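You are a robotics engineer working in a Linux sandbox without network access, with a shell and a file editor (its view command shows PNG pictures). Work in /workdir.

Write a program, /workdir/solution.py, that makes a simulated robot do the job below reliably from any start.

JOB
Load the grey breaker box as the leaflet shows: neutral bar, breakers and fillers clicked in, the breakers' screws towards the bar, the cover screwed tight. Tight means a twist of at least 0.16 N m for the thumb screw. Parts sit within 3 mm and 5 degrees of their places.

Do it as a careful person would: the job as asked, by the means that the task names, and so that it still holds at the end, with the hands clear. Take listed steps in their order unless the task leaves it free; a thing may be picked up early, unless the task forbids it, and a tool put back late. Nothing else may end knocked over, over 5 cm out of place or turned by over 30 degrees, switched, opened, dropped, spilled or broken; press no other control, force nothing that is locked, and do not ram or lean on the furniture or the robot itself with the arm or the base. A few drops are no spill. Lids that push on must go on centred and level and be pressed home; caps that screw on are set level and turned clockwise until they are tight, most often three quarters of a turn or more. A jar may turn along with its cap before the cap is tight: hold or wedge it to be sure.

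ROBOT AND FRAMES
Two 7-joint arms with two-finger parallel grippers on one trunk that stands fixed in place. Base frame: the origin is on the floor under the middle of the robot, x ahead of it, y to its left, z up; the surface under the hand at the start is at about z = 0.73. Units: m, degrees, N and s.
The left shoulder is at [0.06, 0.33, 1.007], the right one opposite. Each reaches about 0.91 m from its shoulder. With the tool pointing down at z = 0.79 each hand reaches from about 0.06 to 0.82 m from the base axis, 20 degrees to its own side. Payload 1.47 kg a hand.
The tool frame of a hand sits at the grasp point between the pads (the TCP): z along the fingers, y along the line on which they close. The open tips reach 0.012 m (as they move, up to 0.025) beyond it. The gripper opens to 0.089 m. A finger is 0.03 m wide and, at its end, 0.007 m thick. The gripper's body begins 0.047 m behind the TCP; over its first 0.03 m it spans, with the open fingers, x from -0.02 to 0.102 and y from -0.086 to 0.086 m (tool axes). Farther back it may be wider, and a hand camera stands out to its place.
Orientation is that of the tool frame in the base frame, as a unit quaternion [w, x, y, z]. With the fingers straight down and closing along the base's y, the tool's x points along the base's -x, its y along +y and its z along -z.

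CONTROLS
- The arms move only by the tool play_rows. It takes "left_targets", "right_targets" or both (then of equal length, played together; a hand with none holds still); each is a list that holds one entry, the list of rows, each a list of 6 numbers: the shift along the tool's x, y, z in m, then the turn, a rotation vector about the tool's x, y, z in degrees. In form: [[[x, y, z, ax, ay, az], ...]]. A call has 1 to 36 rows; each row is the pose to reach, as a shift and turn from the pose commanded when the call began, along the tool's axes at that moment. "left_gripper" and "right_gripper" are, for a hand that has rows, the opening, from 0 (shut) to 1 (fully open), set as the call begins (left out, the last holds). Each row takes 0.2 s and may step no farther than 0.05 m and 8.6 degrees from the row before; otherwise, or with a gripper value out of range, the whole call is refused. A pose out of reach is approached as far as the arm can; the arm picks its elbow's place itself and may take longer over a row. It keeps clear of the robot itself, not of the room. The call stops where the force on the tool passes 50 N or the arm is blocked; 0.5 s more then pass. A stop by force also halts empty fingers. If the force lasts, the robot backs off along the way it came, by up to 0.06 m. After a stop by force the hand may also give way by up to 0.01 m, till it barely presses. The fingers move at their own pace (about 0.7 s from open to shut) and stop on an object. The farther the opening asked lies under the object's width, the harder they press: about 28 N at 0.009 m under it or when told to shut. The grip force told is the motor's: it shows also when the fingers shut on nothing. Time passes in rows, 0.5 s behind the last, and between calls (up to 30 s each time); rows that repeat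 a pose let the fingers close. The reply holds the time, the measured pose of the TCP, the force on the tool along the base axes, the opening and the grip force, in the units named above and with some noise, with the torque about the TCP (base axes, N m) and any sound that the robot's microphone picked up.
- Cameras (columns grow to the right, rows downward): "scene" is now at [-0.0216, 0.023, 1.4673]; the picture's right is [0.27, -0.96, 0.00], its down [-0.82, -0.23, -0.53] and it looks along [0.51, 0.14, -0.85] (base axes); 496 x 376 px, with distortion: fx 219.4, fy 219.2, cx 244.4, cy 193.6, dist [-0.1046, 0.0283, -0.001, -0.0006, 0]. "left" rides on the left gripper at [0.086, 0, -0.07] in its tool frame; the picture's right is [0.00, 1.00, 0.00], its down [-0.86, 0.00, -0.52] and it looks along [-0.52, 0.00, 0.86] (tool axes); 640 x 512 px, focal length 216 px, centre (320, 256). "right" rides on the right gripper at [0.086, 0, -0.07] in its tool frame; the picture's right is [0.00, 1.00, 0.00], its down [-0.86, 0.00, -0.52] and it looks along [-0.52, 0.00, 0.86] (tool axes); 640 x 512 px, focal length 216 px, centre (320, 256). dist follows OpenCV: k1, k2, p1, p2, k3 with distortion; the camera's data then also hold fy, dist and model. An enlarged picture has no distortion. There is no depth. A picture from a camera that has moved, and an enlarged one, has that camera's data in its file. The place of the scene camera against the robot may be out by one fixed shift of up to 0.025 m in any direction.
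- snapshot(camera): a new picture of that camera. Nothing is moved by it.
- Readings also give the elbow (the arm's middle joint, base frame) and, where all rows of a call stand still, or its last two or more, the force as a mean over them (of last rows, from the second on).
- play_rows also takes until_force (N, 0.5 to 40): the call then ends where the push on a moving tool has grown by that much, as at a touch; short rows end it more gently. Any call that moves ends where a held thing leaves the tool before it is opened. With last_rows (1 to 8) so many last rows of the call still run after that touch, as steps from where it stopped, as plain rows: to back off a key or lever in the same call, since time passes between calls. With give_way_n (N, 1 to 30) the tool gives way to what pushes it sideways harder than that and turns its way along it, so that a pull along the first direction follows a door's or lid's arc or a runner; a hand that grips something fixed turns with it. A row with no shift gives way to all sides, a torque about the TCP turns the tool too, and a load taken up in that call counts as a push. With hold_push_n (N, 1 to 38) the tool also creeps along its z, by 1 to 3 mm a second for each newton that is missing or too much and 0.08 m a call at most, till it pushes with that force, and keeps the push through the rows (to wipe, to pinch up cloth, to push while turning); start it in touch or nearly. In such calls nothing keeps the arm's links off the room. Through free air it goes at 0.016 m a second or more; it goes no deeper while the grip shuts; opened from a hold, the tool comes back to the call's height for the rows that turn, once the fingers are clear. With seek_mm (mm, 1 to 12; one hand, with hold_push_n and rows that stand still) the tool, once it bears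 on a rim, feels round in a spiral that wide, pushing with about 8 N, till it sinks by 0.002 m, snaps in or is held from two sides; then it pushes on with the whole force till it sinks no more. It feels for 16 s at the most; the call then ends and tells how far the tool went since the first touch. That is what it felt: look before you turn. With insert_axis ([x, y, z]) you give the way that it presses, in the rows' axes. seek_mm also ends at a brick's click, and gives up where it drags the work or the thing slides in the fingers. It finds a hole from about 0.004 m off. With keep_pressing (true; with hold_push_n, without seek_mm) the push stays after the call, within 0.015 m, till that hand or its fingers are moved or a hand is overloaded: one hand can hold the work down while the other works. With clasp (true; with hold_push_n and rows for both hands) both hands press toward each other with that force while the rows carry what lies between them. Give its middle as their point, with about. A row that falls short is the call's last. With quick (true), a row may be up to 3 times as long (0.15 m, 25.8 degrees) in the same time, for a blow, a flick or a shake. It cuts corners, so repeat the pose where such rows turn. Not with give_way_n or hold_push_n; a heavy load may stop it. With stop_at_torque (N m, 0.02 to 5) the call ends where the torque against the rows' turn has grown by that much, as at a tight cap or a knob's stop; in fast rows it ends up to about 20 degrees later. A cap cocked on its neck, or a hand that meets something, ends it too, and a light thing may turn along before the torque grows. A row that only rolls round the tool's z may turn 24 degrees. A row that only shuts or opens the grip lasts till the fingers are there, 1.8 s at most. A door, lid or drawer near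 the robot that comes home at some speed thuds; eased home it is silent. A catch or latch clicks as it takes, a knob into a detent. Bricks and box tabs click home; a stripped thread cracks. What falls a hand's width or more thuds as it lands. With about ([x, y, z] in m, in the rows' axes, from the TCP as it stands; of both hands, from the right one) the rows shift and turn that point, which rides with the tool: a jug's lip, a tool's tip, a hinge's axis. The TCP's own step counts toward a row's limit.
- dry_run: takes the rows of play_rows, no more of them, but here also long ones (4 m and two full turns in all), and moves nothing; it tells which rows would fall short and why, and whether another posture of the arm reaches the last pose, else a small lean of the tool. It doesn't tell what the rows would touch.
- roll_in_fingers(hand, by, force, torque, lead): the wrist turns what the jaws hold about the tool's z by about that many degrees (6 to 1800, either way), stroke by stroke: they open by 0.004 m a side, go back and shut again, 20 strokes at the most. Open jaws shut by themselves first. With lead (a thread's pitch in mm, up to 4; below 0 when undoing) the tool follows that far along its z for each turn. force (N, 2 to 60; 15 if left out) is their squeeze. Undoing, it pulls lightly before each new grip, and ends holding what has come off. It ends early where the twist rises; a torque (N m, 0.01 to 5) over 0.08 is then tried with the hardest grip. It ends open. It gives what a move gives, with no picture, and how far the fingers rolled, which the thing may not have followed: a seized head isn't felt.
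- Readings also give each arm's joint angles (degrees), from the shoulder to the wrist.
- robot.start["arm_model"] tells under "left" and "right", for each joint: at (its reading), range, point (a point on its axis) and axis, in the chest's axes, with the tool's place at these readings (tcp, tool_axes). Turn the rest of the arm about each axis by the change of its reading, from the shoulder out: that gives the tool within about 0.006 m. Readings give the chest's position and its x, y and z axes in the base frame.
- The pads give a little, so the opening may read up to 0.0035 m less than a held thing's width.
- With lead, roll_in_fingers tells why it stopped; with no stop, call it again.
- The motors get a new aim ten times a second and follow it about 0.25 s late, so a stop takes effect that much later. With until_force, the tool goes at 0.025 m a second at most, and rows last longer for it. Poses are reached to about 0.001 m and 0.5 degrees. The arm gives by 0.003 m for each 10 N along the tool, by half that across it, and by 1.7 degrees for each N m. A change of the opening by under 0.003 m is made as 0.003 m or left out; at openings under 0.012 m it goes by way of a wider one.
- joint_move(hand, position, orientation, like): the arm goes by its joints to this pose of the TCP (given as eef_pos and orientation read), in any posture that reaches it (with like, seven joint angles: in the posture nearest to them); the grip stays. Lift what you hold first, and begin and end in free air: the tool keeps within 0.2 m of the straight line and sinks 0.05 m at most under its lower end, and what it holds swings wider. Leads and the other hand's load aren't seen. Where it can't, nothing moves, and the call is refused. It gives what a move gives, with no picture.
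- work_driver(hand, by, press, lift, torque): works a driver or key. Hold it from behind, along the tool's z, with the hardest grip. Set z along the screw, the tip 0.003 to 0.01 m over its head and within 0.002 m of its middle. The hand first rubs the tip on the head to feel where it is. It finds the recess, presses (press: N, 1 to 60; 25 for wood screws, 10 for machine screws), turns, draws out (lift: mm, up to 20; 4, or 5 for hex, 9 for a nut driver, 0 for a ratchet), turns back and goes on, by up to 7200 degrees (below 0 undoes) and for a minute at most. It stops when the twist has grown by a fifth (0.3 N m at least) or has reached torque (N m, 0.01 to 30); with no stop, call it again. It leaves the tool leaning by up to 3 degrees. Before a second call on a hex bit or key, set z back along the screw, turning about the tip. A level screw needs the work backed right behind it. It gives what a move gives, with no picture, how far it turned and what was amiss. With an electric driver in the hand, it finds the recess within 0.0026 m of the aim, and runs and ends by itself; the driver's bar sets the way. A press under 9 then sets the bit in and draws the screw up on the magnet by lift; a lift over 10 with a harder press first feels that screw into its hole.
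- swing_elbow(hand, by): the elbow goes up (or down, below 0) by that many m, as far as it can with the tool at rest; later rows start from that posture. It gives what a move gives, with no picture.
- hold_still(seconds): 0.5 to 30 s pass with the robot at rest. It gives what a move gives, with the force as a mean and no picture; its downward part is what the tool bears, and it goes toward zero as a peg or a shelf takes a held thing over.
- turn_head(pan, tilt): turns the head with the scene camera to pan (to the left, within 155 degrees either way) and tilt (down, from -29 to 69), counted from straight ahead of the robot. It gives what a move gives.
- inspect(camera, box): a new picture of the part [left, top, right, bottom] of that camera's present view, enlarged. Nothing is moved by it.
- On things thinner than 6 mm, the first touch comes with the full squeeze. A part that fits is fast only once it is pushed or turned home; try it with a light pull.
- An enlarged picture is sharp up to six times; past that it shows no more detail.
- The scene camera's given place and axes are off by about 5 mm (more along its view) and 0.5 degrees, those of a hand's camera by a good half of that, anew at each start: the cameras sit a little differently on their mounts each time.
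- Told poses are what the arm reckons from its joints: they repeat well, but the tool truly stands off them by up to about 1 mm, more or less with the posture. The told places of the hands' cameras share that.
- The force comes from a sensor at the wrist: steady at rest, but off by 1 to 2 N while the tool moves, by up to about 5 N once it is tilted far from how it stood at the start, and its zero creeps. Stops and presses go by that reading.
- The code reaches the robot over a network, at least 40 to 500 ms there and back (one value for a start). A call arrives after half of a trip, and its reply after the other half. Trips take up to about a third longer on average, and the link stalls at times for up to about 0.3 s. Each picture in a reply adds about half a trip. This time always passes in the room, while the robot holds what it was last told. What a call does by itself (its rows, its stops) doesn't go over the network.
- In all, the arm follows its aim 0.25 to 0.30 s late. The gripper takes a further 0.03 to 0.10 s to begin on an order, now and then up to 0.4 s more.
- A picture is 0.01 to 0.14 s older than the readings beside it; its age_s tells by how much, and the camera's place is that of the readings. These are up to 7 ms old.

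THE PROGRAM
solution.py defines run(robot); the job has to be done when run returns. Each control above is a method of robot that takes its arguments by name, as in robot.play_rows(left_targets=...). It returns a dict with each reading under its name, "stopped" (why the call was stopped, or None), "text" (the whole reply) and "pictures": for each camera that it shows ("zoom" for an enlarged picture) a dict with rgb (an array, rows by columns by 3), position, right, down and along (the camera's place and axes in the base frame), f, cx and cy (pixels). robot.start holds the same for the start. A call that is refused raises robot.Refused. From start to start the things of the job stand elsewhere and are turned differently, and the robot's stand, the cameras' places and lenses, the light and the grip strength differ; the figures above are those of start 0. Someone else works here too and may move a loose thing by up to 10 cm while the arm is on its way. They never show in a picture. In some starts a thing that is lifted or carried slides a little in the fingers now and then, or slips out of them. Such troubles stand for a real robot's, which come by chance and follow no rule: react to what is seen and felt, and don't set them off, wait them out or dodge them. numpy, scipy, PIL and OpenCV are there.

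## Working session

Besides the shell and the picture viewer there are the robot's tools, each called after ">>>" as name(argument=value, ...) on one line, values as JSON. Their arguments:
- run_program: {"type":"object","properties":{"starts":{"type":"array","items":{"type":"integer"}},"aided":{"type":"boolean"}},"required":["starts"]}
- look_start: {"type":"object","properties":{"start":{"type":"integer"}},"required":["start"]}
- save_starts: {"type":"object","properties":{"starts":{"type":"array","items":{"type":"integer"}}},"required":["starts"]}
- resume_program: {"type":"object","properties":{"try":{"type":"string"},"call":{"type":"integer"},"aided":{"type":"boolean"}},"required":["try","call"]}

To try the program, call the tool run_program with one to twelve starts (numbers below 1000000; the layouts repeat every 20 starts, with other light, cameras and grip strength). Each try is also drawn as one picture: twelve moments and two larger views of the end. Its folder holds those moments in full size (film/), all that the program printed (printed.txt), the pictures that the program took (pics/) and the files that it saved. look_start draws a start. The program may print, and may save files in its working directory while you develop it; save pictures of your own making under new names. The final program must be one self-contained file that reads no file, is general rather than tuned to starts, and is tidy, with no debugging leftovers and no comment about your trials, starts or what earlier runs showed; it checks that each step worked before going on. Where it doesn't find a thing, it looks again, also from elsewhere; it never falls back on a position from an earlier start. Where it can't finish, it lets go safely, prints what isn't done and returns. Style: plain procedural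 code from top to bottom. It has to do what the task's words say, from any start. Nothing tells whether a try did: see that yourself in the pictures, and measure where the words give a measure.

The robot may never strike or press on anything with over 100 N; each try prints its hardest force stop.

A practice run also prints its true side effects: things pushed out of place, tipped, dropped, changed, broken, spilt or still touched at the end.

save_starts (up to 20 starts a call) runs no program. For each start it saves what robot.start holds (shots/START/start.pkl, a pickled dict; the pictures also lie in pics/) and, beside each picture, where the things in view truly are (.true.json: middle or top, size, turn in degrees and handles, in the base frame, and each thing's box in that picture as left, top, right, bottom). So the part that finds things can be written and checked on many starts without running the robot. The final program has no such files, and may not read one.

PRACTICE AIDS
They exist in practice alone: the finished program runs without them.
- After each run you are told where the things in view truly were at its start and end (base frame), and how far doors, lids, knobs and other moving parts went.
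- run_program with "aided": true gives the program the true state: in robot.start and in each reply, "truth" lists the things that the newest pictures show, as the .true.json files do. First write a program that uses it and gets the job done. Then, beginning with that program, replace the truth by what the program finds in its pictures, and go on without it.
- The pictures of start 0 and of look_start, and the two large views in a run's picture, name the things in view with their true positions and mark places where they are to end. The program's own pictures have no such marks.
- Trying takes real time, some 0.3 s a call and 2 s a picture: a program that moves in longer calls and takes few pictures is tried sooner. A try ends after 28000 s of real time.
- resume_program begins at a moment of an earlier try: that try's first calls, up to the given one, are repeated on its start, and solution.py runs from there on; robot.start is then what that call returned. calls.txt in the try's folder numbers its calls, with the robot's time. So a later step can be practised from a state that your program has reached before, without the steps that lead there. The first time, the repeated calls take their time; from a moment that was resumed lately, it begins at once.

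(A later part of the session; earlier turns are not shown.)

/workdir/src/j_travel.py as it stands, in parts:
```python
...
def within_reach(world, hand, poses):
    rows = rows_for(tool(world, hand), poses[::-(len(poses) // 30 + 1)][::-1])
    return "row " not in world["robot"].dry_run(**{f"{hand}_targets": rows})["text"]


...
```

```bash
cd /workdir; cat src/l_job.py src/z_run.py dev/debug.py dev/b.sh dev/build.py
```

```text
# ---------------------------------------------------------------- the steps of the job

LAYOUT = [("green", 0.5), ("red", 2), ("blue", 3), ("red", 4), ("red", 6), ("blue", 7), ("blue", 8)]
FILLER_SLOTS = (5, 9)
COVER_SEAT = shift(z=0.056)
PRESS_POINTS = {"bar": (0, 0, 18), "filler": (0, 0, 27), "red": (5, -13, 63.2), "blue": (5, -13, 63.2),
                "green": (0, -13, 63.2)}


def slot_seat(slot, height=SLOT_Z):
    return placed(np.eye(4), (slot - 4.5) * PITCH, SLOT_Y, height)


def both_ways(seat):
    return [seat, seat @ turn("z", 180)]


def hole_seats(hole):
    """A screw that stands in this hole of the cover, on its thread."""
    return [placed(COVER_SEAT, *hole, COVER_TOP - 3.8) @ turn("z", yaw) for yaw in range(0, 360, 30)]


def handiest(world, kind, goals):
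    """The thing of this kind to work on next: one that is in a hand, or the one that is easiest to get."""
    for thing in in_state(world, *HANDS):
        if thing["kind"] == kind:
            return thing
        set_down(world, thing, aside_goals(world, thing))
    things = [thing for thing in in_state(world, "loose") if thing["kind"] == kind]
    if not things:
        world["searched"] = False
        raise Mishap(f"no {kind} is to be seen")
    return min(things, key=lambda thing: plan(world, thing, goals, True)[0])


def hold_over(world, thing, seats):
    """Brings a thing over one of its seats and looks at both. Gives the seat."""
    for _ in range(4):
        goal = fetch(world, thing, [world["housing"]["pose"] @ seat for seat in seats], True)
        hand, seat = thing["state"], inverse(world["housing"]["pose"]) @ goal
        travel(world, hand, shift(z=0.085) @ goal @ thing["grip"], [goal @ thing["grip"]])
        views = [look(world, hand), close_up(world, hand, thing, 0.03)]
        check_grip(world, thing, views[1:])
        check_housing(world, views)
        if len(plan(world, thing, [world["housing"]["pose"] @ seat], True)[1]) == 1:
            return seat
    raise Mishap(f"the {thing['kind']} cannot be held over its seat")


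def lower_into(world, thing, seat, aside=0.0):
    """Lowers a held thing until it bears on its seat, coming down a little aside (mm) from its neighbour."""
    hand, goal = thing["state"], world["housing"]["pose"] @ seat
    go_straight(world, hand, placed(goal, aside, 0, 80) @ thing["grip"])
    idle, height = push_on(world, hand), np.inf
    if not move(world, {hand: placed(goal, aside, 0, 13) @ thing["grip"]}, until_force=6)["stopped"]:
        for x, y in ((0, 0), (1.2, 0), (-1.2, 0), (0, 1.2), (0, -1.2)):
            go_straight(world, hand, placed(goal, x, y, 11) @ thing["grip"])
            height = lower_to_touch(world, hand, placed(goal, x, y) @ thing["grip"])
            if height < 0.003:
                return idle
            ease_off(world, hand, idle)
    go_straight(world, hand, shift(z=0.085) @ goal @ thing["grip"])
    raise Mishap(f"the {thing['kind']} does not go into its seat")


def press(world, hand, idle, most):
    """Pushes down, harder and harder, until a snap is heard or the force is most; then eases off."""
    for _ in range(12):
        if world["snaps"] or push_on(world, hand) - idle > most:
            break
        follow(world, {hand: [shift(z=-share * 0.0025) @ tool(world, hand) for share in (0.5, 1)]}, rest=1)
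    ease_off(world, hand, idle)


def press_home(world, hand, thing):
    """Presses a thing that sits in its seat with the shut fingertips."""
    point = carry(pose_of(world, thing), np.multiply(PRESS_POINTS[thing["kind"]], MM))
    goal = frame(tool(world, hand)[:3, :3], point) @ shift(z=-tip_depth(0.0))
    set_fingers(world, {hand: 0.0})
    go_straight(world, hand, shift(z=0.03) @ goal)
    idle = push_on(world, hand)
    lower_to_touch(world, hand, goal)
    press(world, hand, idle, 38)
    go_straight(world, hand, shift(z=0.07) @ goal)


def click_in(world, kind, seats):
    thing = handiest(world, kind, [world["housing"]["pose"] @ seat for seat in seats])
    seat = hold_over(world, thing, seats)
    hand, world["snaps"] = thing["state"], 0
    idle = lower_into(world, thing, seat, 1.2 if kind in BREAKERS else 0.0)
    press(world, hand, idle, 26)
    thing.update(state="seated", seat=seat)
    let_go(world, hand)
    if not world["snaps"]:
        press_home(world, hand, thing)
    if not world["snaps"]:
        thing.update(pose=pose_of(world, thing), state="loose")
        raise Mishap(f"the {kind} does not click in")


def pull_housing(world):
    """Draws the housing nearer if some of its seats are out of reach."""
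    housing = world["housing"]
    seats = [placed(np.eye(4), *hole, 190) for hole in HOLES] + [placed(np.eye(4), 0, HOLDER_Y, 165)]
    for pull in np.arange(0.0, 0.2, 0.01):
        goal = shift(*-pull * world["board"][:3, 1]) @ housing["pose"]
        stretch = np.array([wrist_state(hand, goal @ seats @ DOWN)[0] for hand in HANDS])
        if stretch.min(0).max() < (0.62 if pull else 0.638):
            break
    if not pull:
        return
    lane = [(SHAPES["housing"], shift(*-back * world["board"][:3, 1]) @ housing["pose"])
            for back in (pull / 2, pull, pull + 0.015)]
    for thing in small_loose(world):
        if thing["kind"] != "screw" and clearance(SHAPES[thing["kind"]], thing["pose"], lane[:2])[0] < 0.006:
            set_down(world, thing, aside_goals(world, thing, lane))
    steps = plan(world, housing, [goal], False)[1]
    if not steps or not take(world, steps[0][0], housing, steps[0][1]):
        raise Mishap("the housing cannot be gripped")
    hand = housing["state"]
    move(world, {hand: shift(*-pull * world["board"][:3, 1]) @ tool(world, hand)}, step=0.008)
    let_go(world, hand, 0.12)
    check_housing(world, [look(world, hand)])


def handle_grips(world, poses):
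    """For each hand the best grip on a handle of the cover that suits all these poses of it, or None."""
    table, widths, costs, _ = grasps("handles")
    fixed, loose, grips = fixtures(world, world["cover"]), shapes_of(world, small_loose(world)), {}
    for hand in HANDS:
        total = costs + sum(np.where(SIDE[hand] * (pose @ table - pose)[:, 1, 3] > 0.1,
                                     working_costs(world, hand, pose @ table, widths, fixed, loose), np.inf)
                            for pose in poses)
        if np.isinf(total.min()):
            return None
        grips[hand] = table[total.argmin()]
    return grips


def carry_cover(world, grips, goal, step=0.025, **options):
    """Moves the cover with both hands in step."""
    starts = {hand: tool(world, hand) @ inverse(grip) for hand, grip in grips.items()}
    distance, angle = apart(starts["left"], goal)
    count = int(max(distance / step, angle / 2)) + 1
    ways = {hand: [nudged(start, share * step_between(start, goal, np.zeros(3)), start[:3, 3]) @ grips[hand]
                   for share in np.arange(1, count + 1) / count] for hand, start in starts.items()}
    stopped = follow(world, ways, rest=3, **options)["stopped"]
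    if min(reading(world, hand, "grip_width") for hand in HANDS) < 0.044:
        raise Mishap("the cover has slipped out of a hand")
    return stopped


def cover_height(world, grips, goal):
    return max((tool(world, hand) - goal @ grip)[2, 3] for hand, grip in grips.items())


def put_cover_on(world):
    cover, housing = world["cover"], world["housing"]
    if cover["state"] != "loose" or not handle_grips(world, [cover["pose"], housing["pose"] @ COVER_SEAT]):
        places = free_places(world, cover, [turn("z", heading(housing["pose"]) + yaw) for yaw in (0, -8, 8)], count=8)
        set_down(world, cover, [pose for pose in places if handle_grips(world, [pose, housing["pose"] @ COVER_SEAT])])
    grips = handle_grips(world, [cover["pose"], housing["pose"] @ COVER_SEAT])
    if not grips:
        raise Mishap("the cover's handles are out of reach")
    planned = cover["pose"]
    set_fingers(world, dict.fromkeys(HANDS, 0.066))
    park(world, "right")
    for hand in HANDS:
        travel(world, hand, backed_off(planned @ grips[hand]), [planned @ grips[hand]])
    check_place(world, cover, [look(world, hand) for hand in HANDS])
    if not same_place(cover, planned, cover["pose"]):
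        raise Mishap("the cover lies otherwise than it did")
    stopped = move(world, {hand: cover["pose"] @ grip for hand, grip in grips.items()}, until_force=6)["stopped"]
    set_fingers(world, dict.fromkeys(HANDS, 0.066 if stopped else 0.0))
    try:
        if any(abs(reading(world, hand, "grip_width") - 0.049) > 0.003 for hand in HANDS):
            raise Mishap("the hands missed the cover's handles")
        cover.update(state="left", grip=grips["left"], width=0.05, seats=False)
        carry_cover(world, grips, levelled(cover["pose"], BOARD_Z + 0.1))
        carry_cover(world, grips, shift(z=0.044) @ housing["pose"] @ COVER_SEAT)
        views = [look(world, hand) for hand in HANDS]
        check_housing(world, views)
        pose, match = fit(SHAPES["cover"], pose_of(world, cover), views, scene_of(world, cover),
                          stiffness((5, 5, 3), (3, 2, 2), housing["pose"][:3, :3]))
        if match > 0.4:
            grips = {hand: inverse(pose) @ tool(world, hand) for hand in HANDS}
        goal = housing["pose"] @ COVER_SEAT
        for x, y in ((0, 0), (0, 1.2), (0, -1.2), (1.2, 0), (-1.2, 0), (1.2, 1.5), (-1.2, 1.5), (1.2, -1.5), (-1.2, -1.5)):
            carry_cover(world, grips, placed(goal, x, y, 26))
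            carry_cover(world, grips, placed(goal, x, y, -5), 0.002, until_force=6)
            if cover_height(world, grips, goal) < 0.0022:
                cover.update(state="seated", seat=COVER_SEAT)
                break
        else:
            carry_cover(world, grips, shift(z=0.044) @ goal)
            carry_cover(world, grips, levelled(planned, BOARD_Z + 0.1))
            carry_cover(world, grips, shift(z=-0.003) @ planned, 0.004, until_force=6)
            raise Mishap("the cover does not go on")
    finally:
        if cover["state"] != "seated":
            cover["state"] = "lost"
        set_fingers(world, dict.fromkeys(HANDS, 0.066))
        move(world, {hand: backed_off(tool(world, hand)) for hand in HANDS})


def hole_stretch(world, hand, hole):
    return wrist_state(hand, placed(world["housing"]["pose"], *hole, 190) @ DOWN)[0]


def screw_in(world, hole):
    """Sets a screw in the hole and turns it tight. A free hole serves to pass it to the other hand."""
    housing = world["housing"]
    goals = [housing["pose"] @ seat for seat in hole_seats(hole)]
    thing = handiest(world, "screw", goals)
    if len(plan(world, thing, goals, True)[1]) != 1:
        free = [other for other in world["free holes"] if other != hole]
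        if free:
            relay = min(free, key=lambda other: max(hole_stretch(world, hand, other) for hand in HANDS))
            seat = hold_over(world, thing, hole_seats(relay))
            hand = thing["state"]
            ease_off(world, hand, lower_into(world, thing, seat))
            let_go(world, hand)
            thing["pose"] = housing["pose"] @ seat
    seat = hold_over(world, thing, hole_seats(hole))
    hand = thing["state"]
    ease_off(world, hand, lower_into(world, thing, seat))
    thing.update(state="seated", seat=placed(seat, z=-5.6))
    begun, rolled, tight = tool(world, hand), 0.0, 0
    while tight < 2 and rolled < 3000:
        move(world, {hand: frame(begun[:3, :3], (*begun[:2, 3], tool(world, hand)[2, 3]))})
        reply = act(world, "roll_in_fingers", hand=hand, by=1100, lead=1.0, torque=0.25)
        rolled += max(abs(reply["fingers rolled"]), 100)
        tight = tight + 1 if "twist" in (reply["stopped"] or "") else 0
    sunk = begun[2, 3] - tool(world, hand)[2, 3]
    go_straight(world, hand, shift(z=0.085) @ tool(world, hand))
    if tight < 2 or sunk < 0.003:
        thing.update(pose=pose_of(world, thing), state="lost")
        raise Mishap("the screw does not draw tight")
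    world["free holes"].remove(hole)


def carry_out(world, step, *arguments):
    """Does a step, trying again after a mishap, with a fresh search if a thing has gone missing."""
    for attempt in range(8):
        missing = len(in_state(world, "lost"))
        try:
            if missing and not world["searched"]:
                search(world)
                missing = len(in_state(world, "lost"))
            if world["housing"]["state"] == "lost" or world["cover"]["state"] == "lost":
                world["searched"] = False
                raise Mishap("the housing or the cover is not to be seen")
            return step(world, *arguments)
        except (Mishap, world["robot"].Refused) as mishap:
            if attempt == 7:
                raise
            print(f"Trying again: {mishap}")
            world["searched"] &= len(in_state(world, "lost")) <= missing


def new_world(robot):
    housing, cover = new_thing("housing"), new_thing("cover")
    kit = ["bar"] + [kind for kind, _ in LAYOUT] + ["screw"] * len(HOLES) + ["filler"] * len(FILLER_SLOTS)
    return {"robot": robot, "readings": dict(robot.start), "snaps": 0, "searched": False,
            "mounts": {hand: np.eye(4) for hand in HANDS}, "barred": {hand: [] for hand in HANDS},
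            "focus": {hand: robot.start["pictures"][hand]["f"] for hand in HANDS}, "free holes": list(HOLES),
            "housing": housing, "cover": cover, "things": [housing, cover] + [new_thing(kind) for kind in kit]}


def steps_of(world):
    """The steps of the leaflet in their order: name, function and arguments."""
    steps = [("housing within reach", pull_housing),
             ("neutral bar", click_in, "bar", both_ways(placed(np.eye(4), 0, HOLDER_Y, HOLDER_Z)))]
    steps += [(f"{kind} breaker in slot {int(slot) + 1}", click_in, kind, [slot_seat(slot)]) for kind, slot in LAYOUT]
    steps += [("cover", put_cover_on)]
    holes = sorted(HOLES, key=lambda hole: -hole_stretch(world, "right", hole))
    steps += [(f"thumb screw {number + 1}", screw_in, hole) for number, hole in enumerate(holes)]
    return steps + [(f"filler in slot {slot + 1}", click_in, "filler", both_ways(slot_seat(slot, 58.0)))
                    for slot in FILLER_SLOTS]


def run(robot):
    world = new_world(robot)
    survey(world)
    steps = steps_of(world)
    try:
        while steps:
            carry_out(world, *steps[0][1:])
            steps.pop(0)
        for hand in HANDS:
            park(world, hand)
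    except (Mishap, robot.Refused) as mishap:
        print(f"Stopped: {mishap}. Not done: {', '.join(step[0] for step in steps)}.")


# ======== dev only
import pickle, time, traceback, io
_L = open('debug.txt', 'w'); _V = []; _W = {}
def _log(*a):
    r = _W['w']['readings'] if _W else {}
    print('%6.1f' % r.get('clock', 0), *a, file=_L, flush=True)
def _p(T): return '%s %s' % (np.round(T[:3, 3] * 1000, 1).tolist(), Rotation.from_matrix(T[:3, :3]).as_euler('xyz', degrees=True).round(1).tolist())
_NAME = {id(v): k for k, v in SHAPES.items()}
def _state(w):
    return dict(things=[dict(t) for t in w['things']], readings={k: v for k, v in w['readings'].items() if k not in ('pictures', 'truth')},
                **{k: w.get(k) for k in ('board', 'leaflet', 'meeting', 'mounts', 'focus', 'searched', 'snaps')}, barred={h: list(b) for h, b in w['barred'].items()}, free=list(w['free holes']))
_new_world = new_world
def new_world(robot):
    _W['w'] = w = _new_world(robot); _W['n'] = 0; _W['depth'] = 0; _W['t0'] = time.time()
    dry = robot.dry_run
    class R:
        Refused = robot.Refused; start = robot.start
        def __getattr__(self, name):
            def call(**k):
                _W['n'] += 1; r = getattr(robot, name)(**k)
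                if name == 'dry_run' and ('row ' in r['text'] or not _W.get('dry')): _W['dry'] = 1; _log('    dry', r['text'][:230])
                return r
            return call
    w['robot'] = R()
    return w
_act = act
def act(world, control, **k):
    r = _act(world, control, **k)
    hs = [h for h in HANDS if h + '_targets' in k or k.get('hand') == h]
    heard = r['text'][r['text'].find('heard'):][:40].split('\n')[0] if 'heard' in r['text'] else ''
    _log('      #%d' % _W['n'], control[:4], *['%s %s F%s w%.1f q%s' % (h[0], np.round(reading(world, h, 'eef_pos') * 1000, 1).tolist(), r[h + '_contact_force'], r[h + '_grip_width'] * 1000, np.round(r[h + '_joint angles']).astype(int).tolist()) for h in hs],
         r.get('fingers rolled', ''), heard, ('STOP ' + r['stopped'][:90]) if r['stopped'] else '')
    return r
_look = look
def look(world, hand, *a):
    v = _look(world, hand, *a); v['id'] = len(_V)
    _V.append(dict(v, rgb=cv2.imencode('.jpg', v['rgb'], [cv2.IMWRITE_JPEG_QUALITY, 95])[1], blurred={}, hands=[(float(f['box middles'][0, 1] * 2000 - 7), p) for f, p in v['hands']], state=_state(world), call=_W['n']))
    return v
_fit = fit
def fit(form, pose, views, scene, prior, *a):
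    P, q = _fit(form, pose, views, scene, prior, *a)
    if len(views) <= 2 and (not a or q < 0.45): _log('    fit', _NAME.get(id(form)), [v['id'] for v in views], '%.2f' % q, (step_between(pose, P, form['middle']) * [1e3, 1e3, 1e3, 57.3, 57.3, 57.3]).round(1).tolist(), 'quick' if a else '')
    return P, q
_rwr = right_way_round
def right_way_round(kind, pose, views, scene, margin):
    P = _rwr(kind, pose, views, scene, margin)
    if kind in BREAKERS + ('bar',) and len(views) <= 2: _log('    way', kind, [round(float(telltale(kind, pose, v, scene)), 2) for v in views], '' if P is pose else 'FLIPPED')
    return P
_plan = plan
def plan(world, thing, goals, seating, ignored=()):
    r = _plan(world, thing, goals, seating, ignored); _log('   plan', thing['kind'], thing['state'], '%.1f' % r[0], [(h[0], int(k)) for h, k in r[1]], len(ignored) or ''); return r
def _wrap(name):
    f = globals()[name]
    def g(world, *a, **k):
        _log(name.upper(), *[x['kind'] + ' ' + _p(pose_of(world, x)) if isinstance(x, dict) and 'kind' in x and x['state'] != 'lost' else x for x in a if isinstance(x, (str, int, tuple, dict, np.integer))])
        if name in ('click_in', 'put_cover_on', 'screw_in', 'pull_housing'): _W.setdefault('marks', []).append((name, _W['n'], _state(world)))
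        try: return f(world, *a, **k)
        except Mishap as m:
            if not hasattr(m, 'seen'): m.seen = 1; _log('!!!!', m)
            raise
    globals()[name] = g
for _n in 'survey search study_bar take hand_over make_way set_down hold_over lower_into press_home click_in pull_housing put_cover_on screw_in'.split(): _wrap(_n)
_run = run
def run(robot):
    try: _run(robot)
    except Exception: print(traceback.format_exc()[-1200:])
    finally:
        w = _W['w']; print('calls', _W['n'], 'views', len(_V), 'clock', w['readings']['clock'], 'real', round(time.time() - _W['t0']), 'seated', len(in_state(w, 'seated')))
        pickle.dump((_V, _W.get('marks'), _state(w)), open('log.pkl', 'wb'))
cd /workdir && python dev/build.py src/z_run.py dev/debug.py "$@"
import sys,glob
parts=sorted(glob.glob('/workdir/src/[a-y]_*.py'))+(sys.argv[1:] or ['/workdir/src/z_run.py'])
open('/workdir/solution.py','w').write(''.join(open(p).read() for p in parts))
import py_compile; py_compile.compile('/workdir/solution.py',cfile='/tmp/s.pyc',doraise=True)
print(sum(1 for _ in open('/workdir/solution.py')),'lines')
```

```bash
cd /workdir; cat src/g_finding.py; cat dev/lib.py
```

```text
# ---------------------------------------------------------------- finding the things

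def sampled(view, image, points):
    """The image's values where a grid of points shows in the view, and whether it shows there."""
    spots, depth = pixels(view, points)
    values = cv2.remap(image, np.clip(spots, -9, 9999).astype(np.float32), None, cv2.INTER_LINEAR)
    return values, in_picture(view, spots, depth, 1)


def backdrop(view, scene):
    """For each pixel the index of the known thing that it shows (the hands come last) and its colour."""
    rows, columns = view["rgb"].shape[:2]
    grid = np.stack(np.meshgrid(np.arange(1.5, columns, 4), np.arange(1.5, rows, 4)), -1)
    rays = np.dstack([(grid - view["centre"]) / view["f"], np.ones(grid.shape[:2])]).reshape(-1, 3)
    things, _, colours, _ = first_hits(scene + view["hands"], view["camera"][:3, 3],
                                       unit(rays) @ view["camera"][:3, :3].T)
    return [np.kron(found.reshape(grid.shape[:2]), np.ones((4, 4), int)) for found in (things, colours)]


def grown(mask, size):
    return cv2.dilate(mask.astype(np.uint8), np.ones((size, size), np.uint8)) > 0


def find_large(kind, views, fittings=()):
    """Looks over the whole table for the housing or the cover. Gives the pose and its match.

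    fittings are the (shape, pose) pairs that ride on it, in its own frame.
    """
    form, cell = SHAPES[kind], 0.004
    foot, level, half = {"housing": (BOARD_Z, 0.012, (0.140, 0.050)),
                         "cover": (BOARD_Z + 0.014, COVER_TOP * MM, (0.160, 0.085))}[kind]
    corner = np.array([0.0, -0.6])
    xs, ys = np.meshgrid(*(low + np.arange(0, 1.3, cell) for low in corner))
    points = np.dstack([xs, ys, np.full(xs.shape, foot + level)])
    total, weight = np.zeros(points.shape), np.full(xs.shape, 1e-9)
    for view in views:
        clear = ~grown(backdrop(view, [])[0] >= 0, 9)
        features = colour_features(cv2.blur(view["rgb"], (3, 3)).astype(np.float32))
        values, shows = sampled(view, np.dstack([features - np.median(features[clear], 0), clear]), points)
        sight = view["camera"][:3, 3] - points
        share = shows * (values[..., 3] > 0.99) * unit(sight)[..., 2] ** 14
        total += values[..., :3] * share[..., None]
        weight += share
    plan = (total / weight[..., None] * CHROMA_WEIGHT).astype(np.float32)
    counts = np.round(np.divide(half, cell)).astype(int)
    xs, ys = np.meshgrid(*(np.arange(-count, count + 1) * cell for count in counts))
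    rays = unit(np.c_[xs.ravel(), ys.ravel(), np.full(xs.size, level - 5.0)])
    colours = first_hits([(form, np.eye(4)), *fittings], np.array([0.0, 0.0, 5.0]), rays)[2]
    pattern = COLOUR_TABLE[colours] * CHROMA_WEIGHT
    pattern = cv2.blur(pattern.reshape(*xs.shape, 3).astype(np.float32), (2, 2))
    guesses = []
    for yaw in range(0, 360, 3):
        warp = cv2.getRotationMatrix2D((len(plan) / 2, len(plan) / 2), yaw, 1.0)
        scores = cv2.matchTemplate(cv2.warpAffine(plan, warp, plan.shape[:2]), pattern, cv2.TM_CCOEFF_NORMED)
        _, score, _, spot = cv2.minMaxLoc(np.where(np.abs(scores) < 0.999, scores, 0))
        place = corner + cell * (cv2.invertAffineTransform(warp) @ np.r_[spot + counts, 1.0])
        guesses.append((score, shift(*place, foot) @ turn("z", yaw)))
    best = max(guesses, key=lambda guess: guess[0])[1]
    flipped = best @ shift(y=2 * SLOT_Y * MM) @ turn("z", 180)
    pose, match = max((fit(form, pose, views, [(part, pose @ seat) for part, seat in fittings], ABOUT_RESTING,
                           (14, 9, 6, 4)) for pose in (best, flipped)), key=lambda found: found[1])
    return shift(*pose[:2, 3], foot) @ turn("z", heading(pose)), match


CLASSES = ("black", "white", "red", "blue", "green", "any")
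MAIN_CLASS = {"green": "green", "red": "red", "blue": "blue", "bar": "white", "screw": "black", "filler": "black"}
VOXEL = 0.004
VOXEL_CORNER = np.array([-0.30, -0.32, -0.010])
VOXEL_COUNTS = (276, 116, 26)
RACK_TIP = 0.007
RESTING_TURNS = {"breaker": [("x", 0), ("y", 90), ("y", -90), ("x", 90), ("x", -90), ("x", 130), ("x", -130)],
                 "bar": [("x", 0), ("x", 90), ("x", 180)], "screw": [("x", 180), ("x", 90)],
                 "filler": [("x", 0), ("x", 180), ("x", 131), ("y", 108)]}


def ramp(values, low, high):
    return np.clip((values - low) / (high - low), 0, 1)


def likeness(view, scene):
    """How much each pixel looks like each class, and (last) whether it is clear of known things.

    The scene begins with the board, whose colour is the measure for the others.
    """
    things, colours = backdrop(view, scene)
    features = colour_features(cv2.blur(view["rgb"], (2, 2)).astype(np.float32))
    bare = colours == COLOUR_INDEX["board"]
    if bare.mean() < 0.03:
        return np.zeros((*bare.shape, 7), np.float32)
    light, red, blue = np.moveaxis(features + COLOURS["board"] - np.median(features[bare], 0), 2, 0)
    vivid = [ramp(red + blue, 0.2, 0.45) * ramp(red, 0.3, 0.5), ramp(blue - red, 0.2, 0.5) * ramp(blue, 0.05, 0.25),
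             ramp(-red - blue, 0.3, 0.55) * ramp(-red, 0.05, 0.2)]
    plain = (1 - np.max(vivid, 0)) * np.maximum(ramp(red - blue, 0.42, 0.28), ramp(light, 3.9, 3.6))
    maps = [plain * ramp(light, 5.1, 4.9), plain * ramp(light, 5.3, 5.6), *vivid]
    maps += [np.minimum(sum(maps), 1), np.ones(light.shape)]
    return (np.dstack(maps) * ~grown(things > 0, 5)[..., None]).astype(np.float32)


def voxel_points(indices):
    return VOXEL_CORNER + VOXEL * np.asarray(indices)


def vote(views, scene):
    """For each voxel over the board, the share of the views in which it looks like each class."""
    points = carry(scene[0][1], voxel_points(np.moveaxis(np.indices(VOXEL_COUNTS), 0, -1)))
    points = points.reshape(VOXEL_COUNTS[0], -1, 3).astype(np.float32)
    total = np.zeros((*points.shape[:2], 7), np.float32)
    for view in views:
        values, shows = sampled(view, likeness(view, scene), points)
        nearness = 0.06 / (((points - view["camera"][:3, 3].astype(np.float32)) ** 2).sum(2) + 0.02)
        total += values * (shows * nearness)[..., None]
    return np.moveaxis(total[..., :6] / (total[..., 6:] + 0.15), 2, 0).reshape(6, *VOXEL_COUNTS).copy()


def depth_in(form, points):
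    """How far the points lie outside each of the shape's solids (below 0: inside)."""
    return (np.tensordot(points, form["planes"][..., :3], (1, 2)) + form["planes"][..., 3]).max(2)


@functools.cache
def resting_poses(kind):
    """The ways in which the thing can rest on the plane z = 0, with its middle over the origin."""
    form, poses = SHAPES[kind], []
    for axis, degrees in RESTING_TURNS.get(kind, RESTING_TURNS["breaker"]):
        pose = turn(axis, degrees) @ shift(*-form["middle"])
        poses.append(shift(z=-carry(pose, form["corners"])[:, 2].min()) @ pose)
    return [shift(z=RACK_TIP)] + poses if kind == "screw" else poses


@functools.cache
def stencil(kind):
    """Points in and round the thing, the class to read at each and its weight in the score."""
    form = SHAPES[kind]
    points = form["middle"] + np.random.default_rng(0).uniform(-1.2, 1.2, (60000, 3)) * form["radius"]
    depths = depth_in(form, points)
    colours, depths = form["colours"][depths.argmin(1)], depths.min(1)
    groups = [(points[(depths < -MM) & (colours == COLOUR_INDEX[name])][:70], CLASSES.index(name), 0.5)
              for name in {MAIN_CLASS[kind], "white" if kind == "bar" else "black"}]
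    groups += [(points[depths < -MM][:100], 5, 1.5 - 0.5 * len(groups)),
               (points[(depths > 3 * MM) & (depths < 8 * MM)][:160], 5, -1.0)]
    return (np.vstack([spots for spots, _, _ in groups]),
            np.concatenate([np.full(len(spots), index) for spots, index, _ in groups]),
            np.concatenate([np.full(len(spots), weight / len(spots)) for spots, _, weight in groups]))


def best_lies(kind, votes, voxel):
    """The scores and poses (board frame) of the best lie near a voxel, for each way of resting."""
    points, classes, weights = stencil(kind)
    reach = int(SHAPES[kind]["radius"] / VOXEL * 0.7) + 2
    offsets = np.array([(x, y, 0) for x in range(-reach, reach + 1) for y in range(-reach, reach + 1)])
    strides = np.array(votes.strides) // votes.itemsize
    lies = []
    for resting in resting_poses(kind):
        poses = [shift(*voxel_points(voxel)[:2]) @ turn("z", yaw) @ resting for yaw in range(0, 360, 10)]
        cells = np.round((np.array([carry(pose, points) for pose in poses]) - VOXEL_CORNER) / VOXEL).astype(int)
        above = cells[0, :, 2] >= 3
        balanced = np.where(weights < 0, weights * above / above[weights < 0].mean(), weights)
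        flat = cells @ strides[1:] + classes * strides[0]
        scores = votes.take(flat[:, None] + (offsets @ strides[1:])[:, None], mode="clip") @ balanced
        yaw, offset = np.unravel_index(scores.argmax(), scores.shape)
        lies.append((scores.max(), shift(*VOXEL * offsets[offset]) @ poses[yaw]))
    return sorted(lies, key=lambda lie: -lie[0])


def peaks(heat, count):
    found = []
    for _ in range(count):
        found.append(np.unravel_index(heat.argmax(), heat.shape))
        x, y, _ = found[-1]
        heat[max(x - 8, 0):x + 9, max(y - 8, 0):y + 9] = 0
    return found


def fit_resting(form, poses, views, scene):
    """The best fit from these resting poses; a leaning one where that is clearly better."""
    pose, match = max((fit(form, pose, views, scene, RESTING) for pose in poses), key=lambda found: found[1])
    if match > 0.8 or match < 0.15 or form is SHAPES["bar"] and match > 0.6:
        return pose, match
    leant, better = fit(form, pose, views, scene, LOOSE, (9, 7, 5, 4, 3, 2, 1.5))
    return (leant, better) if better > match + 0.08 and apart(leant, pose)[1] > 3 else (pose, match)


def find_loose(wanted, views, scene):
    """Looks for things of the wanted kinds beside those of the scene. Gives (kind, pose) for each one found."""
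    votes, board = vote(views, scene), scene[0][1]
    wanted, scene, found = list(wanted), list(scene), []
    for least in (0.6, 0.4):
        for kind in (kind for kind in MAIN_CLASS if kind in wanted):
            form = SHAPES[kind]
            heat = votes[CLASSES.index(MAIN_CLASS[kind])] * votes[5] ** 3
            heat = gaussian_filter(heat, 1.2) - gaussian_filter(heat, (6, 6, 1.2))
            guesses = [best_lies(kind, votes, voxel) for voxel in peaks(heat, wanted.count(kind) + 5)]
            for lies in sorted(guesses, key=lambda lies: -lies[0][0]):
                poses = [board @ pose for score, pose in lies[:3] if score > max(lies[0][0] - 0.12, 0.3)]
                if kind not in wanted or not poses or clearance(form, poses[0], scene[1:])[0] < -0.008:
                    continue
                if kind == "bar":
                    poses = [pose @ shift(x=along) for pose in poses for along in (-0.01, 0.0, 0.01)]
                near = [view for view in views if in_picture(view, *pixels(view, carry(poses[0], form["middle"])))]
                pose, match = fit_resting(form, poses, near, scene)
                if match > (least if MAIN_CLASS[kind] == "black" else 0.4):
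                    wanted.remove(kind)
                    found.append((kind, pose))
                    scene.append((form, pose))
                    erase(votes, form, inverse(board) @ pose)
    return found


def erase(votes, form, pose):
    """Takes the votes out that a thing found explains."""
    low = np.round((carry(pose, form["middle"]) - VOXEL_CORNER) / VOXEL).astype(int) - 17
    cells = np.clip(np.indices((35, 35, 35)).reshape(3, -1).T + low, 0, np.array(VOXEL_COUNTS) - 1)
    inside = depth_in(form, carry(inverse(pose), voxel_points(cells))).min(1) < 4 * MM
    votes[(slice(None), *cells[inside].T)] = 0


def brightness(kind, pose, points, view, scene):
    """The log brightness at points (mm) of a thing; nan where something other than its small features hides them."""
    points, origin = carry(pose, np.multiply(points, MM)), view["camera"][:3, 3]
    colours, shows = sampled(view, view["rgb"], points)
    sight = (points - origin).reshape(-1, 3)
    things, solids, _, distance = first_hits([(SHAPES[kind], pose)] + scene + view["hands"], origin, unit(sight))
    free = (distance > np.linalg.norm(sight, axis=1)) | ((things == 0) & (solids >= (1 if kind == "bar" else 2)))
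    return np.where(shows & free.reshape(shows.shape), np.log(colours.max(2) + 6.0), np.nan)


def telltale(kind, pose, view, scene):
    """How much the view speaks for the thing being this way round, by its screws and its toggle."""
    if kind == "bar":
        along = np.arange(-46.4, 46.3, 0.725)
        light = brightness(kind, pose, [[(x, y, 17.3) for x in along] for y in (-2, 0, 2)], view, scene)
        light = light[np.isfinite(light).mean(1) > 0.6]
        if not len(light):
            return 0.0
        wave = np.nan_to_num(light - np.nanmean(light, 1, keepdims=True)) * np.exp(2j * np.pi * along / 11.6)
        return 10 * abs(wave.mean()) - 0.2
    poles = (-PITCH / 2, PITCH / 2) if kind == "green" else (0.0,)
    pairs = [((x + aside, -30, 47), (x + aside, 30, 47)) for x in poles for aside in (-2, 2)]
    pairs += [((x + aside, -7.5, 69), (x + aside, 7.5, 69)) for x in poles for aside in (-5, 5)]
    light = brightness(kind, pose, pairs, view, scene)
    return np.nan_to_num(np.clip(light[:, 0] - light[:, 1], -0.7, 0.7)).mean()


def right_way_round(kind, pose, views, scene, margin):
    """The pose, or its look-alike half a turn on where the views speak for that by more than margin."""
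    if kind == "bar":
        other = pose @ shift(z=0.016) @ turn("x", 180)
    elif kind in BREAKERS:
        other = pose @ turn("z", 180)
    else:
        return pose
    gain = sum(telltale(kind, other, view, scene) - telltale(kind, pose, view, scene) for view in views)
    return other if gain > margin else pose
import glob, pickle, json, time, sys
for _f in sorted(glob.glob('/workdir/src/[a-y]_*.py')): exec(compile(open(_f).read(), _f, 'exec'))
from PIL import Image, ImageDraw
np.set_printoptions(precision=4,suppress=True,linewidth=200)
_G={}
def oldview(p,mount=np.eye(4)):
    R=np.c_[p['right'],p['down'],p['along']]; u,s,v=np.linalg.svd(R); told=frame(u@v,p['position'])
    hands=[]
    for o in HANDS:
        w=round(p[o+'_w'],3)
        if w not in _G: _G[w]=gripper_shape(round(w*1000))
        hands.append((_G[w],frame(p[o+'_pose'][1],p[o+'_pose'][0])))
    return dict(rgb=p['rgb'],told=told,camera=told@mount,f=p['f'],centre=np.array([p['cx'],p['cy']])-0.5,blurred={},hands=hands,hand=p['hand'],tag=p['tag'])
def draw(view,scene,sc=1,reach=0.003,found=True):
    I=Image.fromarray(view['rgb']); I=I.resize((int(I.width*sc),int(I.height*sc)),Image.BICUBIC); d=ImageDraw.Draw(I)
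    for i,(form,pose) in enumerate(scene):
        f=probe(form,pose,view,scene[:i]+scene[i+1:],reach)
        if not f: continue
        uv=(pixels(view,f['points'])[0]+0.5)*sc
        fl=np.maximum(0.35*MM,0.55*f['pixel'])
        m=(np.sqrt(f['strengths'])*np.exp(-0.5*(f['offsets']/(1.6*fl[:,None]))**2)).max(1)
        for (u,v),k in zip(uv,m): d.ellipse([u-1,v-1,u+1,v+1],fill=(0,255,0) if k>0.5 else (255,0,255))
    return I
def tile(ims,cols,out='/workdir/pics/m.png'):
    w=max(i.width for i in ims);h=max(i.height for i in ims)
    W=Image.new('RGB',(w*cols,h*((len(ims)+cols-1)//cols)))
    for k,i in enumerate(ims): W.paste(i,((k%cols)*w,(k//cols)*h))
    W.save(out)
def truth(i):
    T={}
    for c in ['scene','left','right']:
        for t in json.load(open(f'/workdir/shots/{i%20}/pics/000_{c}.true.json'))['things']: T[(t['name'],tuple(t['centre']))]=t
    return list(T.values())
def upright(t): return shift(*t['centre'][:2],t['foot_top_z'][0])@turn('z',t['yaw'])
def show(T): return f"{T[:3,3]*1000} rpy {Rotation.from_matrix(T[:3,:3]).as_euler('xyz',degrees=True).round(2)}"
def edge_stats(form,pose,views,scene,reach=0.004,minn=8):
    """offsets of each model edge, by least squares over the views"""
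    G={}
    for v in views:
        f=probe(form,pose,v,scene,reach)
        if not f: continue
        mer=f['strengths']*np.exp(-0.5*(f['offsets']/reach)**2); k=mer.argmax(1); r=np.arange(len(k))
        P=carry(inverse(pose),f['points']); N=f['normals']@pose[:3,:3]
        idx=[np.linalg.norm(form['samples'][:,0]-p,axis=1).argmin() for p in P]
        for j,p,n,o,m in zip(idx,P,N,f['offsets'][r,k],mer[r,k]):
            if m<0.3: continue
            t=form['samples'][j,1]; a=abs(t).argmax()
            if abs(t[a])<0.999: continue
            key=tuple('*' if b==a else round(p[b]*1000,1) for b in range(3))
            G.setdefault(key,[]).append(np.r_[n,o])
    for key,A in sorted(G.items(),key=lambda kv:str(kv[0])):
        A=np.array(A)
        if len(A)<minn: continue
        w=np.ones(len(A)); x=np.zeros(3)
        for _ in range(10):
            H=A[:,:3].T@(A[:,:3]*w[:,None])+0.02*np.eye(3); x=np.linalg.solve(H,A[:,:3].T@(w*A[:,3])); w=1/(1+((A[:,3]-A[:,:3]@x)/0.0003)**2)
        sd=0.3*np.sqrt(np.diag(np.linalg.inv(H)))
        print('  ',[float(k) if k!='*' else k for k in key],len(A),' '.join(f"{'xyz'[b]}={key[b]+x[b]*1000:.2f}({sd[b]:.1f})" for b in range(3) if key[b]!='*'))
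def mk(t,r): return frame(Rotation.from_rotvec(np.radians(r)).as_matrix(),np.array(t)/1000)
M15={'left':mk([-1.3,1.66,2.1],[-.09,.075,.015]),'right':mk([-1.54,2.27,3.67],[.134,-.242,.064])}
def crop(view,P,half,scene=(),size=400,gamma=0.75):
    uv,d=pixels(view,np.asarray(P)); w=half*view['f']/d; sc=size/2/w
    A=np.array([[sc,0,size/2-sc*uv[0]],[0,sc,size/2-sc*uv[1]]])
    im=cv2.warpAffine(view['rgb'],A,(size,size),flags=cv2.INTER_CUBIC)
    I=Image.fromarray((255*(im/255.)**gamma).astype(np.uint8)); dr=ImageDraw.Draw(I)
    scene=list(scene)
    for i,(form,pose) in enumerate(scene):
        f=probe(form,pose,view,scene[:i]+scene[i+1:],0.003)
        if not f: continue
        q=pixels(view,f['points'])[0]*sc+A[:,2]
        fl=np.maximum(0.35*MM,0.55*f['pixel'])
        m=(np.sqrt(f['strengths'])*np.exp(-0.5*(f['offsets']/(1.6*fl[:,None]))**2)).max(1)
        for (u,v),k in zip(q,m): dr.ellipse([u-1,v-1,u+1,v+1],fill=(0,255,0) if k>0.5 else (255,0,255))
    return I
def lying(form,x,y,yaw,side,z=0.742):
    R=turn('z',yaw)@turn('x' if form is SHAPES['bar'] else 'y',90*side); c=carry(R,form['corners']); m=carry(R,form['middle'])
    return shift(x-m[0],y-m[1],z-c[:,2].min())@R
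def best_lying(form,x,y,vs):
    res=[]
    for side in (1,-1):
        for yaw in range(0,360,15):
            P,q=fit(form,lying(form,x,y,yaw,side),vs[:3],[],RESTING,(8,4)); res.append((q,P))
    P=max(res,key=lambda r:r[0])[1]
    return fit(form,P,vs,[],RESTING)

def load_views(path):
    V=pickle.load(open(path,'rb'))
    for v in V: v['hands']=[(gripper_shape(round(w)),p) for w,p in v['hands']]
    return V
def named(T,n): return [t for t in T if t['name']==n]
NAMES={'red':'twenty amp breaker','blue':'fifteen amp breaker','green':'double breaker','bar':'neutral bar','filler':'filler plate','screw':'thumb screw','housing':'breaker housing','cover':'breaker cover'}
KIT=['bar','green']+['red','blue']*3+['screw']*4+['filler']*2
def err(kind,pose,T):
    m=carry(pose,SHAPES[kind]['middle']); t=min(named(T,NAMES[kind]),key=lambda t:np.linalg.norm(t['centre']-m))
    return ((m-t['centre'])*1000).round(1),t['tilt'],round(np.degrees(np.arccos(np.clip(pose[2,2],-1,1)))),t['yaw']
def offline_world(s):
    M,F=pickle.load(open(f'/workdir/runs/013_start{s}/found.pkl','rb'))
    w={'things':[new_thing(k,p) for k,p in F],'barred':{h:[] for h in HANDS}}
    w['housing'],w['cover']=w['things'][:2]; B=w['board']=shift(z=-.014)@F[1][1]
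    far=carry(inverse(B)@F[0][1],SHAPES['housing']['corners'])[:,1].max()
    w['leaflet']=B@shift(y=max(.12,far),z=-.012)@turn('x',-27); w['meeting']=np.array([.40,.03,.93])
    return w
```

```bash
cd /workdir; sed -i 's/return "row " not in world\["robot"\].dry_run(\*\*{f"{hand}_targets": rows})\["text"\]/return "every row is in reach" in world["robot"].dry_run(**{f"{hand}_targets": rows})["text"]/' src/j_travel.py
sed -i "s/if name == 'dry_run' and ('row ' in r\['text'\] or not _W.get('dry')): _W\['dry'\] = 1; _log/if name == 'dry_run' and 'every row is in' not in r['text']: _log/" dev/debug.py; grep -n "every row" src/*.py dev/debug.py | cut -c1-160; sh dev/b.sh
```

```text
src/j_travel.py:16:    return "every row is in reach" in world["robot"].dry_run(**{f"{hand}_targets": rows})["text"]
dev/debug.py:23:                if name == 'dry_run' and 'every row is in' not in r['text']: _log('    dry', r['text'][:230])
1895 lines
```

>>> run_program(starts=[35,23])

```text
start 35: the program ran to its end; ended at 81 s after 38 calls; force stops 0; side effects: none; picture: runs/015_start35/film.png
truly, at the start (base frame, m): breaker housing middle [0.48, 0.035, 0.773], turned -90.0 degrees; breaker cover middle [0.48, 0.395, 0.77], turned -90.0 degrees; neutral bar middle [0.261, 0.402, 0.747], turned -82.0 degrees; double breaker middle [0.337, 0.349, 0.767], turned 8.0 degrees; twenty amp breaker middle [0.305, 0.07, 0.778], turned -90.0 degrees; fifteen amp breaker middle [0.327, 0.193, 0.754], turned -73.0 degrees; twenty amp breaker middle [0.3, 0.008, 0.754], turned 92.0 degrees; twenty amp breaker middle [0.305, 0.25, 0.778], turned -90.0 degrees; fifteen amp breaker middle [0.244, -0.178, 0.754], turned 75.0 degrees; fifteen amp breaker middle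 [0.305, 0.13, 0.778], turned -90.0 degrees; filler plate middle [0.368, -0.217, 0.755], turned 0.0 degrees; filler plate middle [0.297, -0.214, 0.755], turned 6.0 degrees; thumb screw middle [0.459, -0.194, 0.761], turned -90.0 degrees; thumb screw middle [0.511, -0.194, 0.761], turned -90.0 degrees; thumb screw middle [0.459, -0.246, 0.761], turned -90.0 degrees; thumb screw middle [0.511, -0.246, 0.761], turned -90.0 degrees
truly, at the end (base frame, m): breaker housing middle [0.48, 0.035, 0.773], turned -90.0 degrees; breaker cover middle [0.48, 0.395, 0.77], turned -90.0 degrees; neutral bar middle [0.261, 0.402, 0.747], turned -82.0 degrees; double breaker middle [0.337, 0.349, 0.767], turned 8.0 degrees; twenty amp breaker middle [0.305, 0.07, 0.778], turned -90.0 degrees; fifteen amp breaker middle [0.327, 0.193, 0.754], turned -73.0 degrees; twenty amp breaker middle [0.3, 0.008, 0.754], turned 92.0 degrees; twenty amp breaker middle [0.305, 0.25, 0.778], turned -90.0 degrees; fifteen amp breaker middle [0.244, -0.178, 0.754], turned 75.0 degrees; fifteen amp breaker middle [0.305, 0.13, 0.778], turned -90.0 degrees; filler plate middle [0.368, -0.217, 0.755], turned 0.0 degrees; filler plate middle [0.297, -0.214, 0.755], turned 6.0 degrees; thumb screw middle [0.459, -0.194, 0.761], turned -90.0 degrees; thumb screw middle [0.511, -0.194, 0.761], turned -90.0 degrees; thumb screw middle [0.459, -0.246, 0.761], turned -90.0 degrees; thumb screw middle [0.511, -0.246, 0.761], turned -90.0 degrees
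Trying again: no way is found to bring the bar to its place
Trying again: no way is found to bring the bar to its place
Trying again: no way is found to bring the bar to its place
Trying again: no way is found to bring the bar to its place
Trying again: no way is found to bring the bar to its place
Trying again: no way is found to bring the bar to its place
Trying again: no way is found to bring the bar to its place
Stopped: no way is found to bring the bar to its place. Not done: neutral bar, green breaker in slot 1, red breaker in slot 3, blue breaker in slot 4, red breaker in slot 5, red breaker in slot 7, blue breaker in slot 8, blue breaker in slot 9, cover, thumb screw 1, thumb screw 2, thumb screw 3, thumb screw 4, filler in slot 6, filler in slot 10.
calls 38 views 20 clock 80.6 real 133 seated 0

start 23: the program ran to its end; ended at 1186 s after 744 calls; force stops 0; side effects: none; picture: runs/015_start23/film.png
truly, at the start (base frame, m): breaker housing middle [0.488, 0.04, 0.773], turned -91.0 degrees; breaker cover middle [0.491, 0.4, 0.77], turned -91.0 degrees; neutral bar middle [0.277, 0.562, 0.747], turned -73.0 degrees; double breaker middle [0.298, 0.445, 0.767], turned -2.0 degrees; twenty amp breaker middle [0.313, 0.076, 0.778], turned -91.0 degrees; fifteen amp breaker middle [0.314, 0.196, 0.778], turned -91.0 degrees; twenty amp breaker middle [0.235, -0.134, 0.754], turned -75.0 degrees; twenty amp breaker middle [0.315, 0.256, 0.778], turned -91.0 degrees; fifteen amp breaker middle [0.278, -0.257, 0.754], turned -108.0 degrees; fifteen amp breaker middle [0.314, 0.136, 0.778], turned -91.0 degrees; filler plate middle [0.367, -0.246, 0.755], turned -14.0 degrees; filler plate middle [0.409, -0.158, 0.755], turned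 -73.0 degrees; thumb screw middle [0.464, -0.189, 0.761], turned -91.0 degrees; thumb screw middle [0.516, -0.19, 0.761], turned -91.0 degrees; thumb screw middle [0.464, -0.241, 0.761], turned -91.0 degrees; thumb screw middle [0.516, -0.242, 0.761], turned -91.0 degrees
truly, at the end (base frame, m): breaker housing middle [0.489, 0.04, 0.773], turned -91.0 degrees; breaker cover middle [0.49, 0.041, 0.812], turned -91.0 degrees; neutral bar middle [0.437, 0.041, 0.78], turned 90.0 degrees; double breaker middle [0.505, 0.142, 0.791], turned -91.0 degrees; twenty amp breaker middle [0.505, 0.104, 0.791], turned -90.0 degrees; fifteen amp breaker middle [0.504, -0.023, 0.791], turned -91.0 degrees; twenty amp breaker middle [0.504, 0.002, 0.791], turned -91.0 degrees; twenty amp breaker middle [0.505, 0.053, 0.792], turned -91.0 degrees; fifteen amp breaker middle [0.503, -0.049, 0.791], turned -91.0 degrees; fifteen amp breaker middle [0.505, 0.078, 0.79], turned -90.0 degrees; filler plate middle [0.367, -0.246, 0.755], turned -14.0 degrees; filler plate middle [0.409, -0.158, 0.755], turned -73.0 degrees; thumb screw middle [0.465, -0.189, 0.761], turned -91.0 degrees; thumb screw middle [0.517, -0.19, 0.761], turned -91.0 degrees; thumb screw middle [0.464, -0.241, 0.761], turned -91.0 degrees; thumb screw middle [0.516, -0.242, 0.761], turned -91.0 degrees
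Trying again: the left hand finds no way to its goal
Trying again: the green has slipped out of the left hand
Trying again: the right hand finds no way to its goal
Trying again: the cover does not go on
Trying again: the cover does not go on
Trying again: the cover does not go on
Trying again: the cover does not go on
Trying again: the left hand finds no way to its goal
Trying again: the left hand finds no way to its goal
Trying again: the left hand finds no way to its goal
Trying again: the left hand finds no way to its goal
Trying again: the left hand finds no way to its goal
Trying again: the left hand finds no way to its goal
Trying again: the left hand finds no way to its goal
Stopped: the left hand finds no way to its goal. Not done: thumb screw 1, thumb screw 2, thumb screw 3, thumb screw 4, filler in slot 6, filler in slot 10.
calls 744 views 150 clock 1185.5 real 1782 seated 9
```

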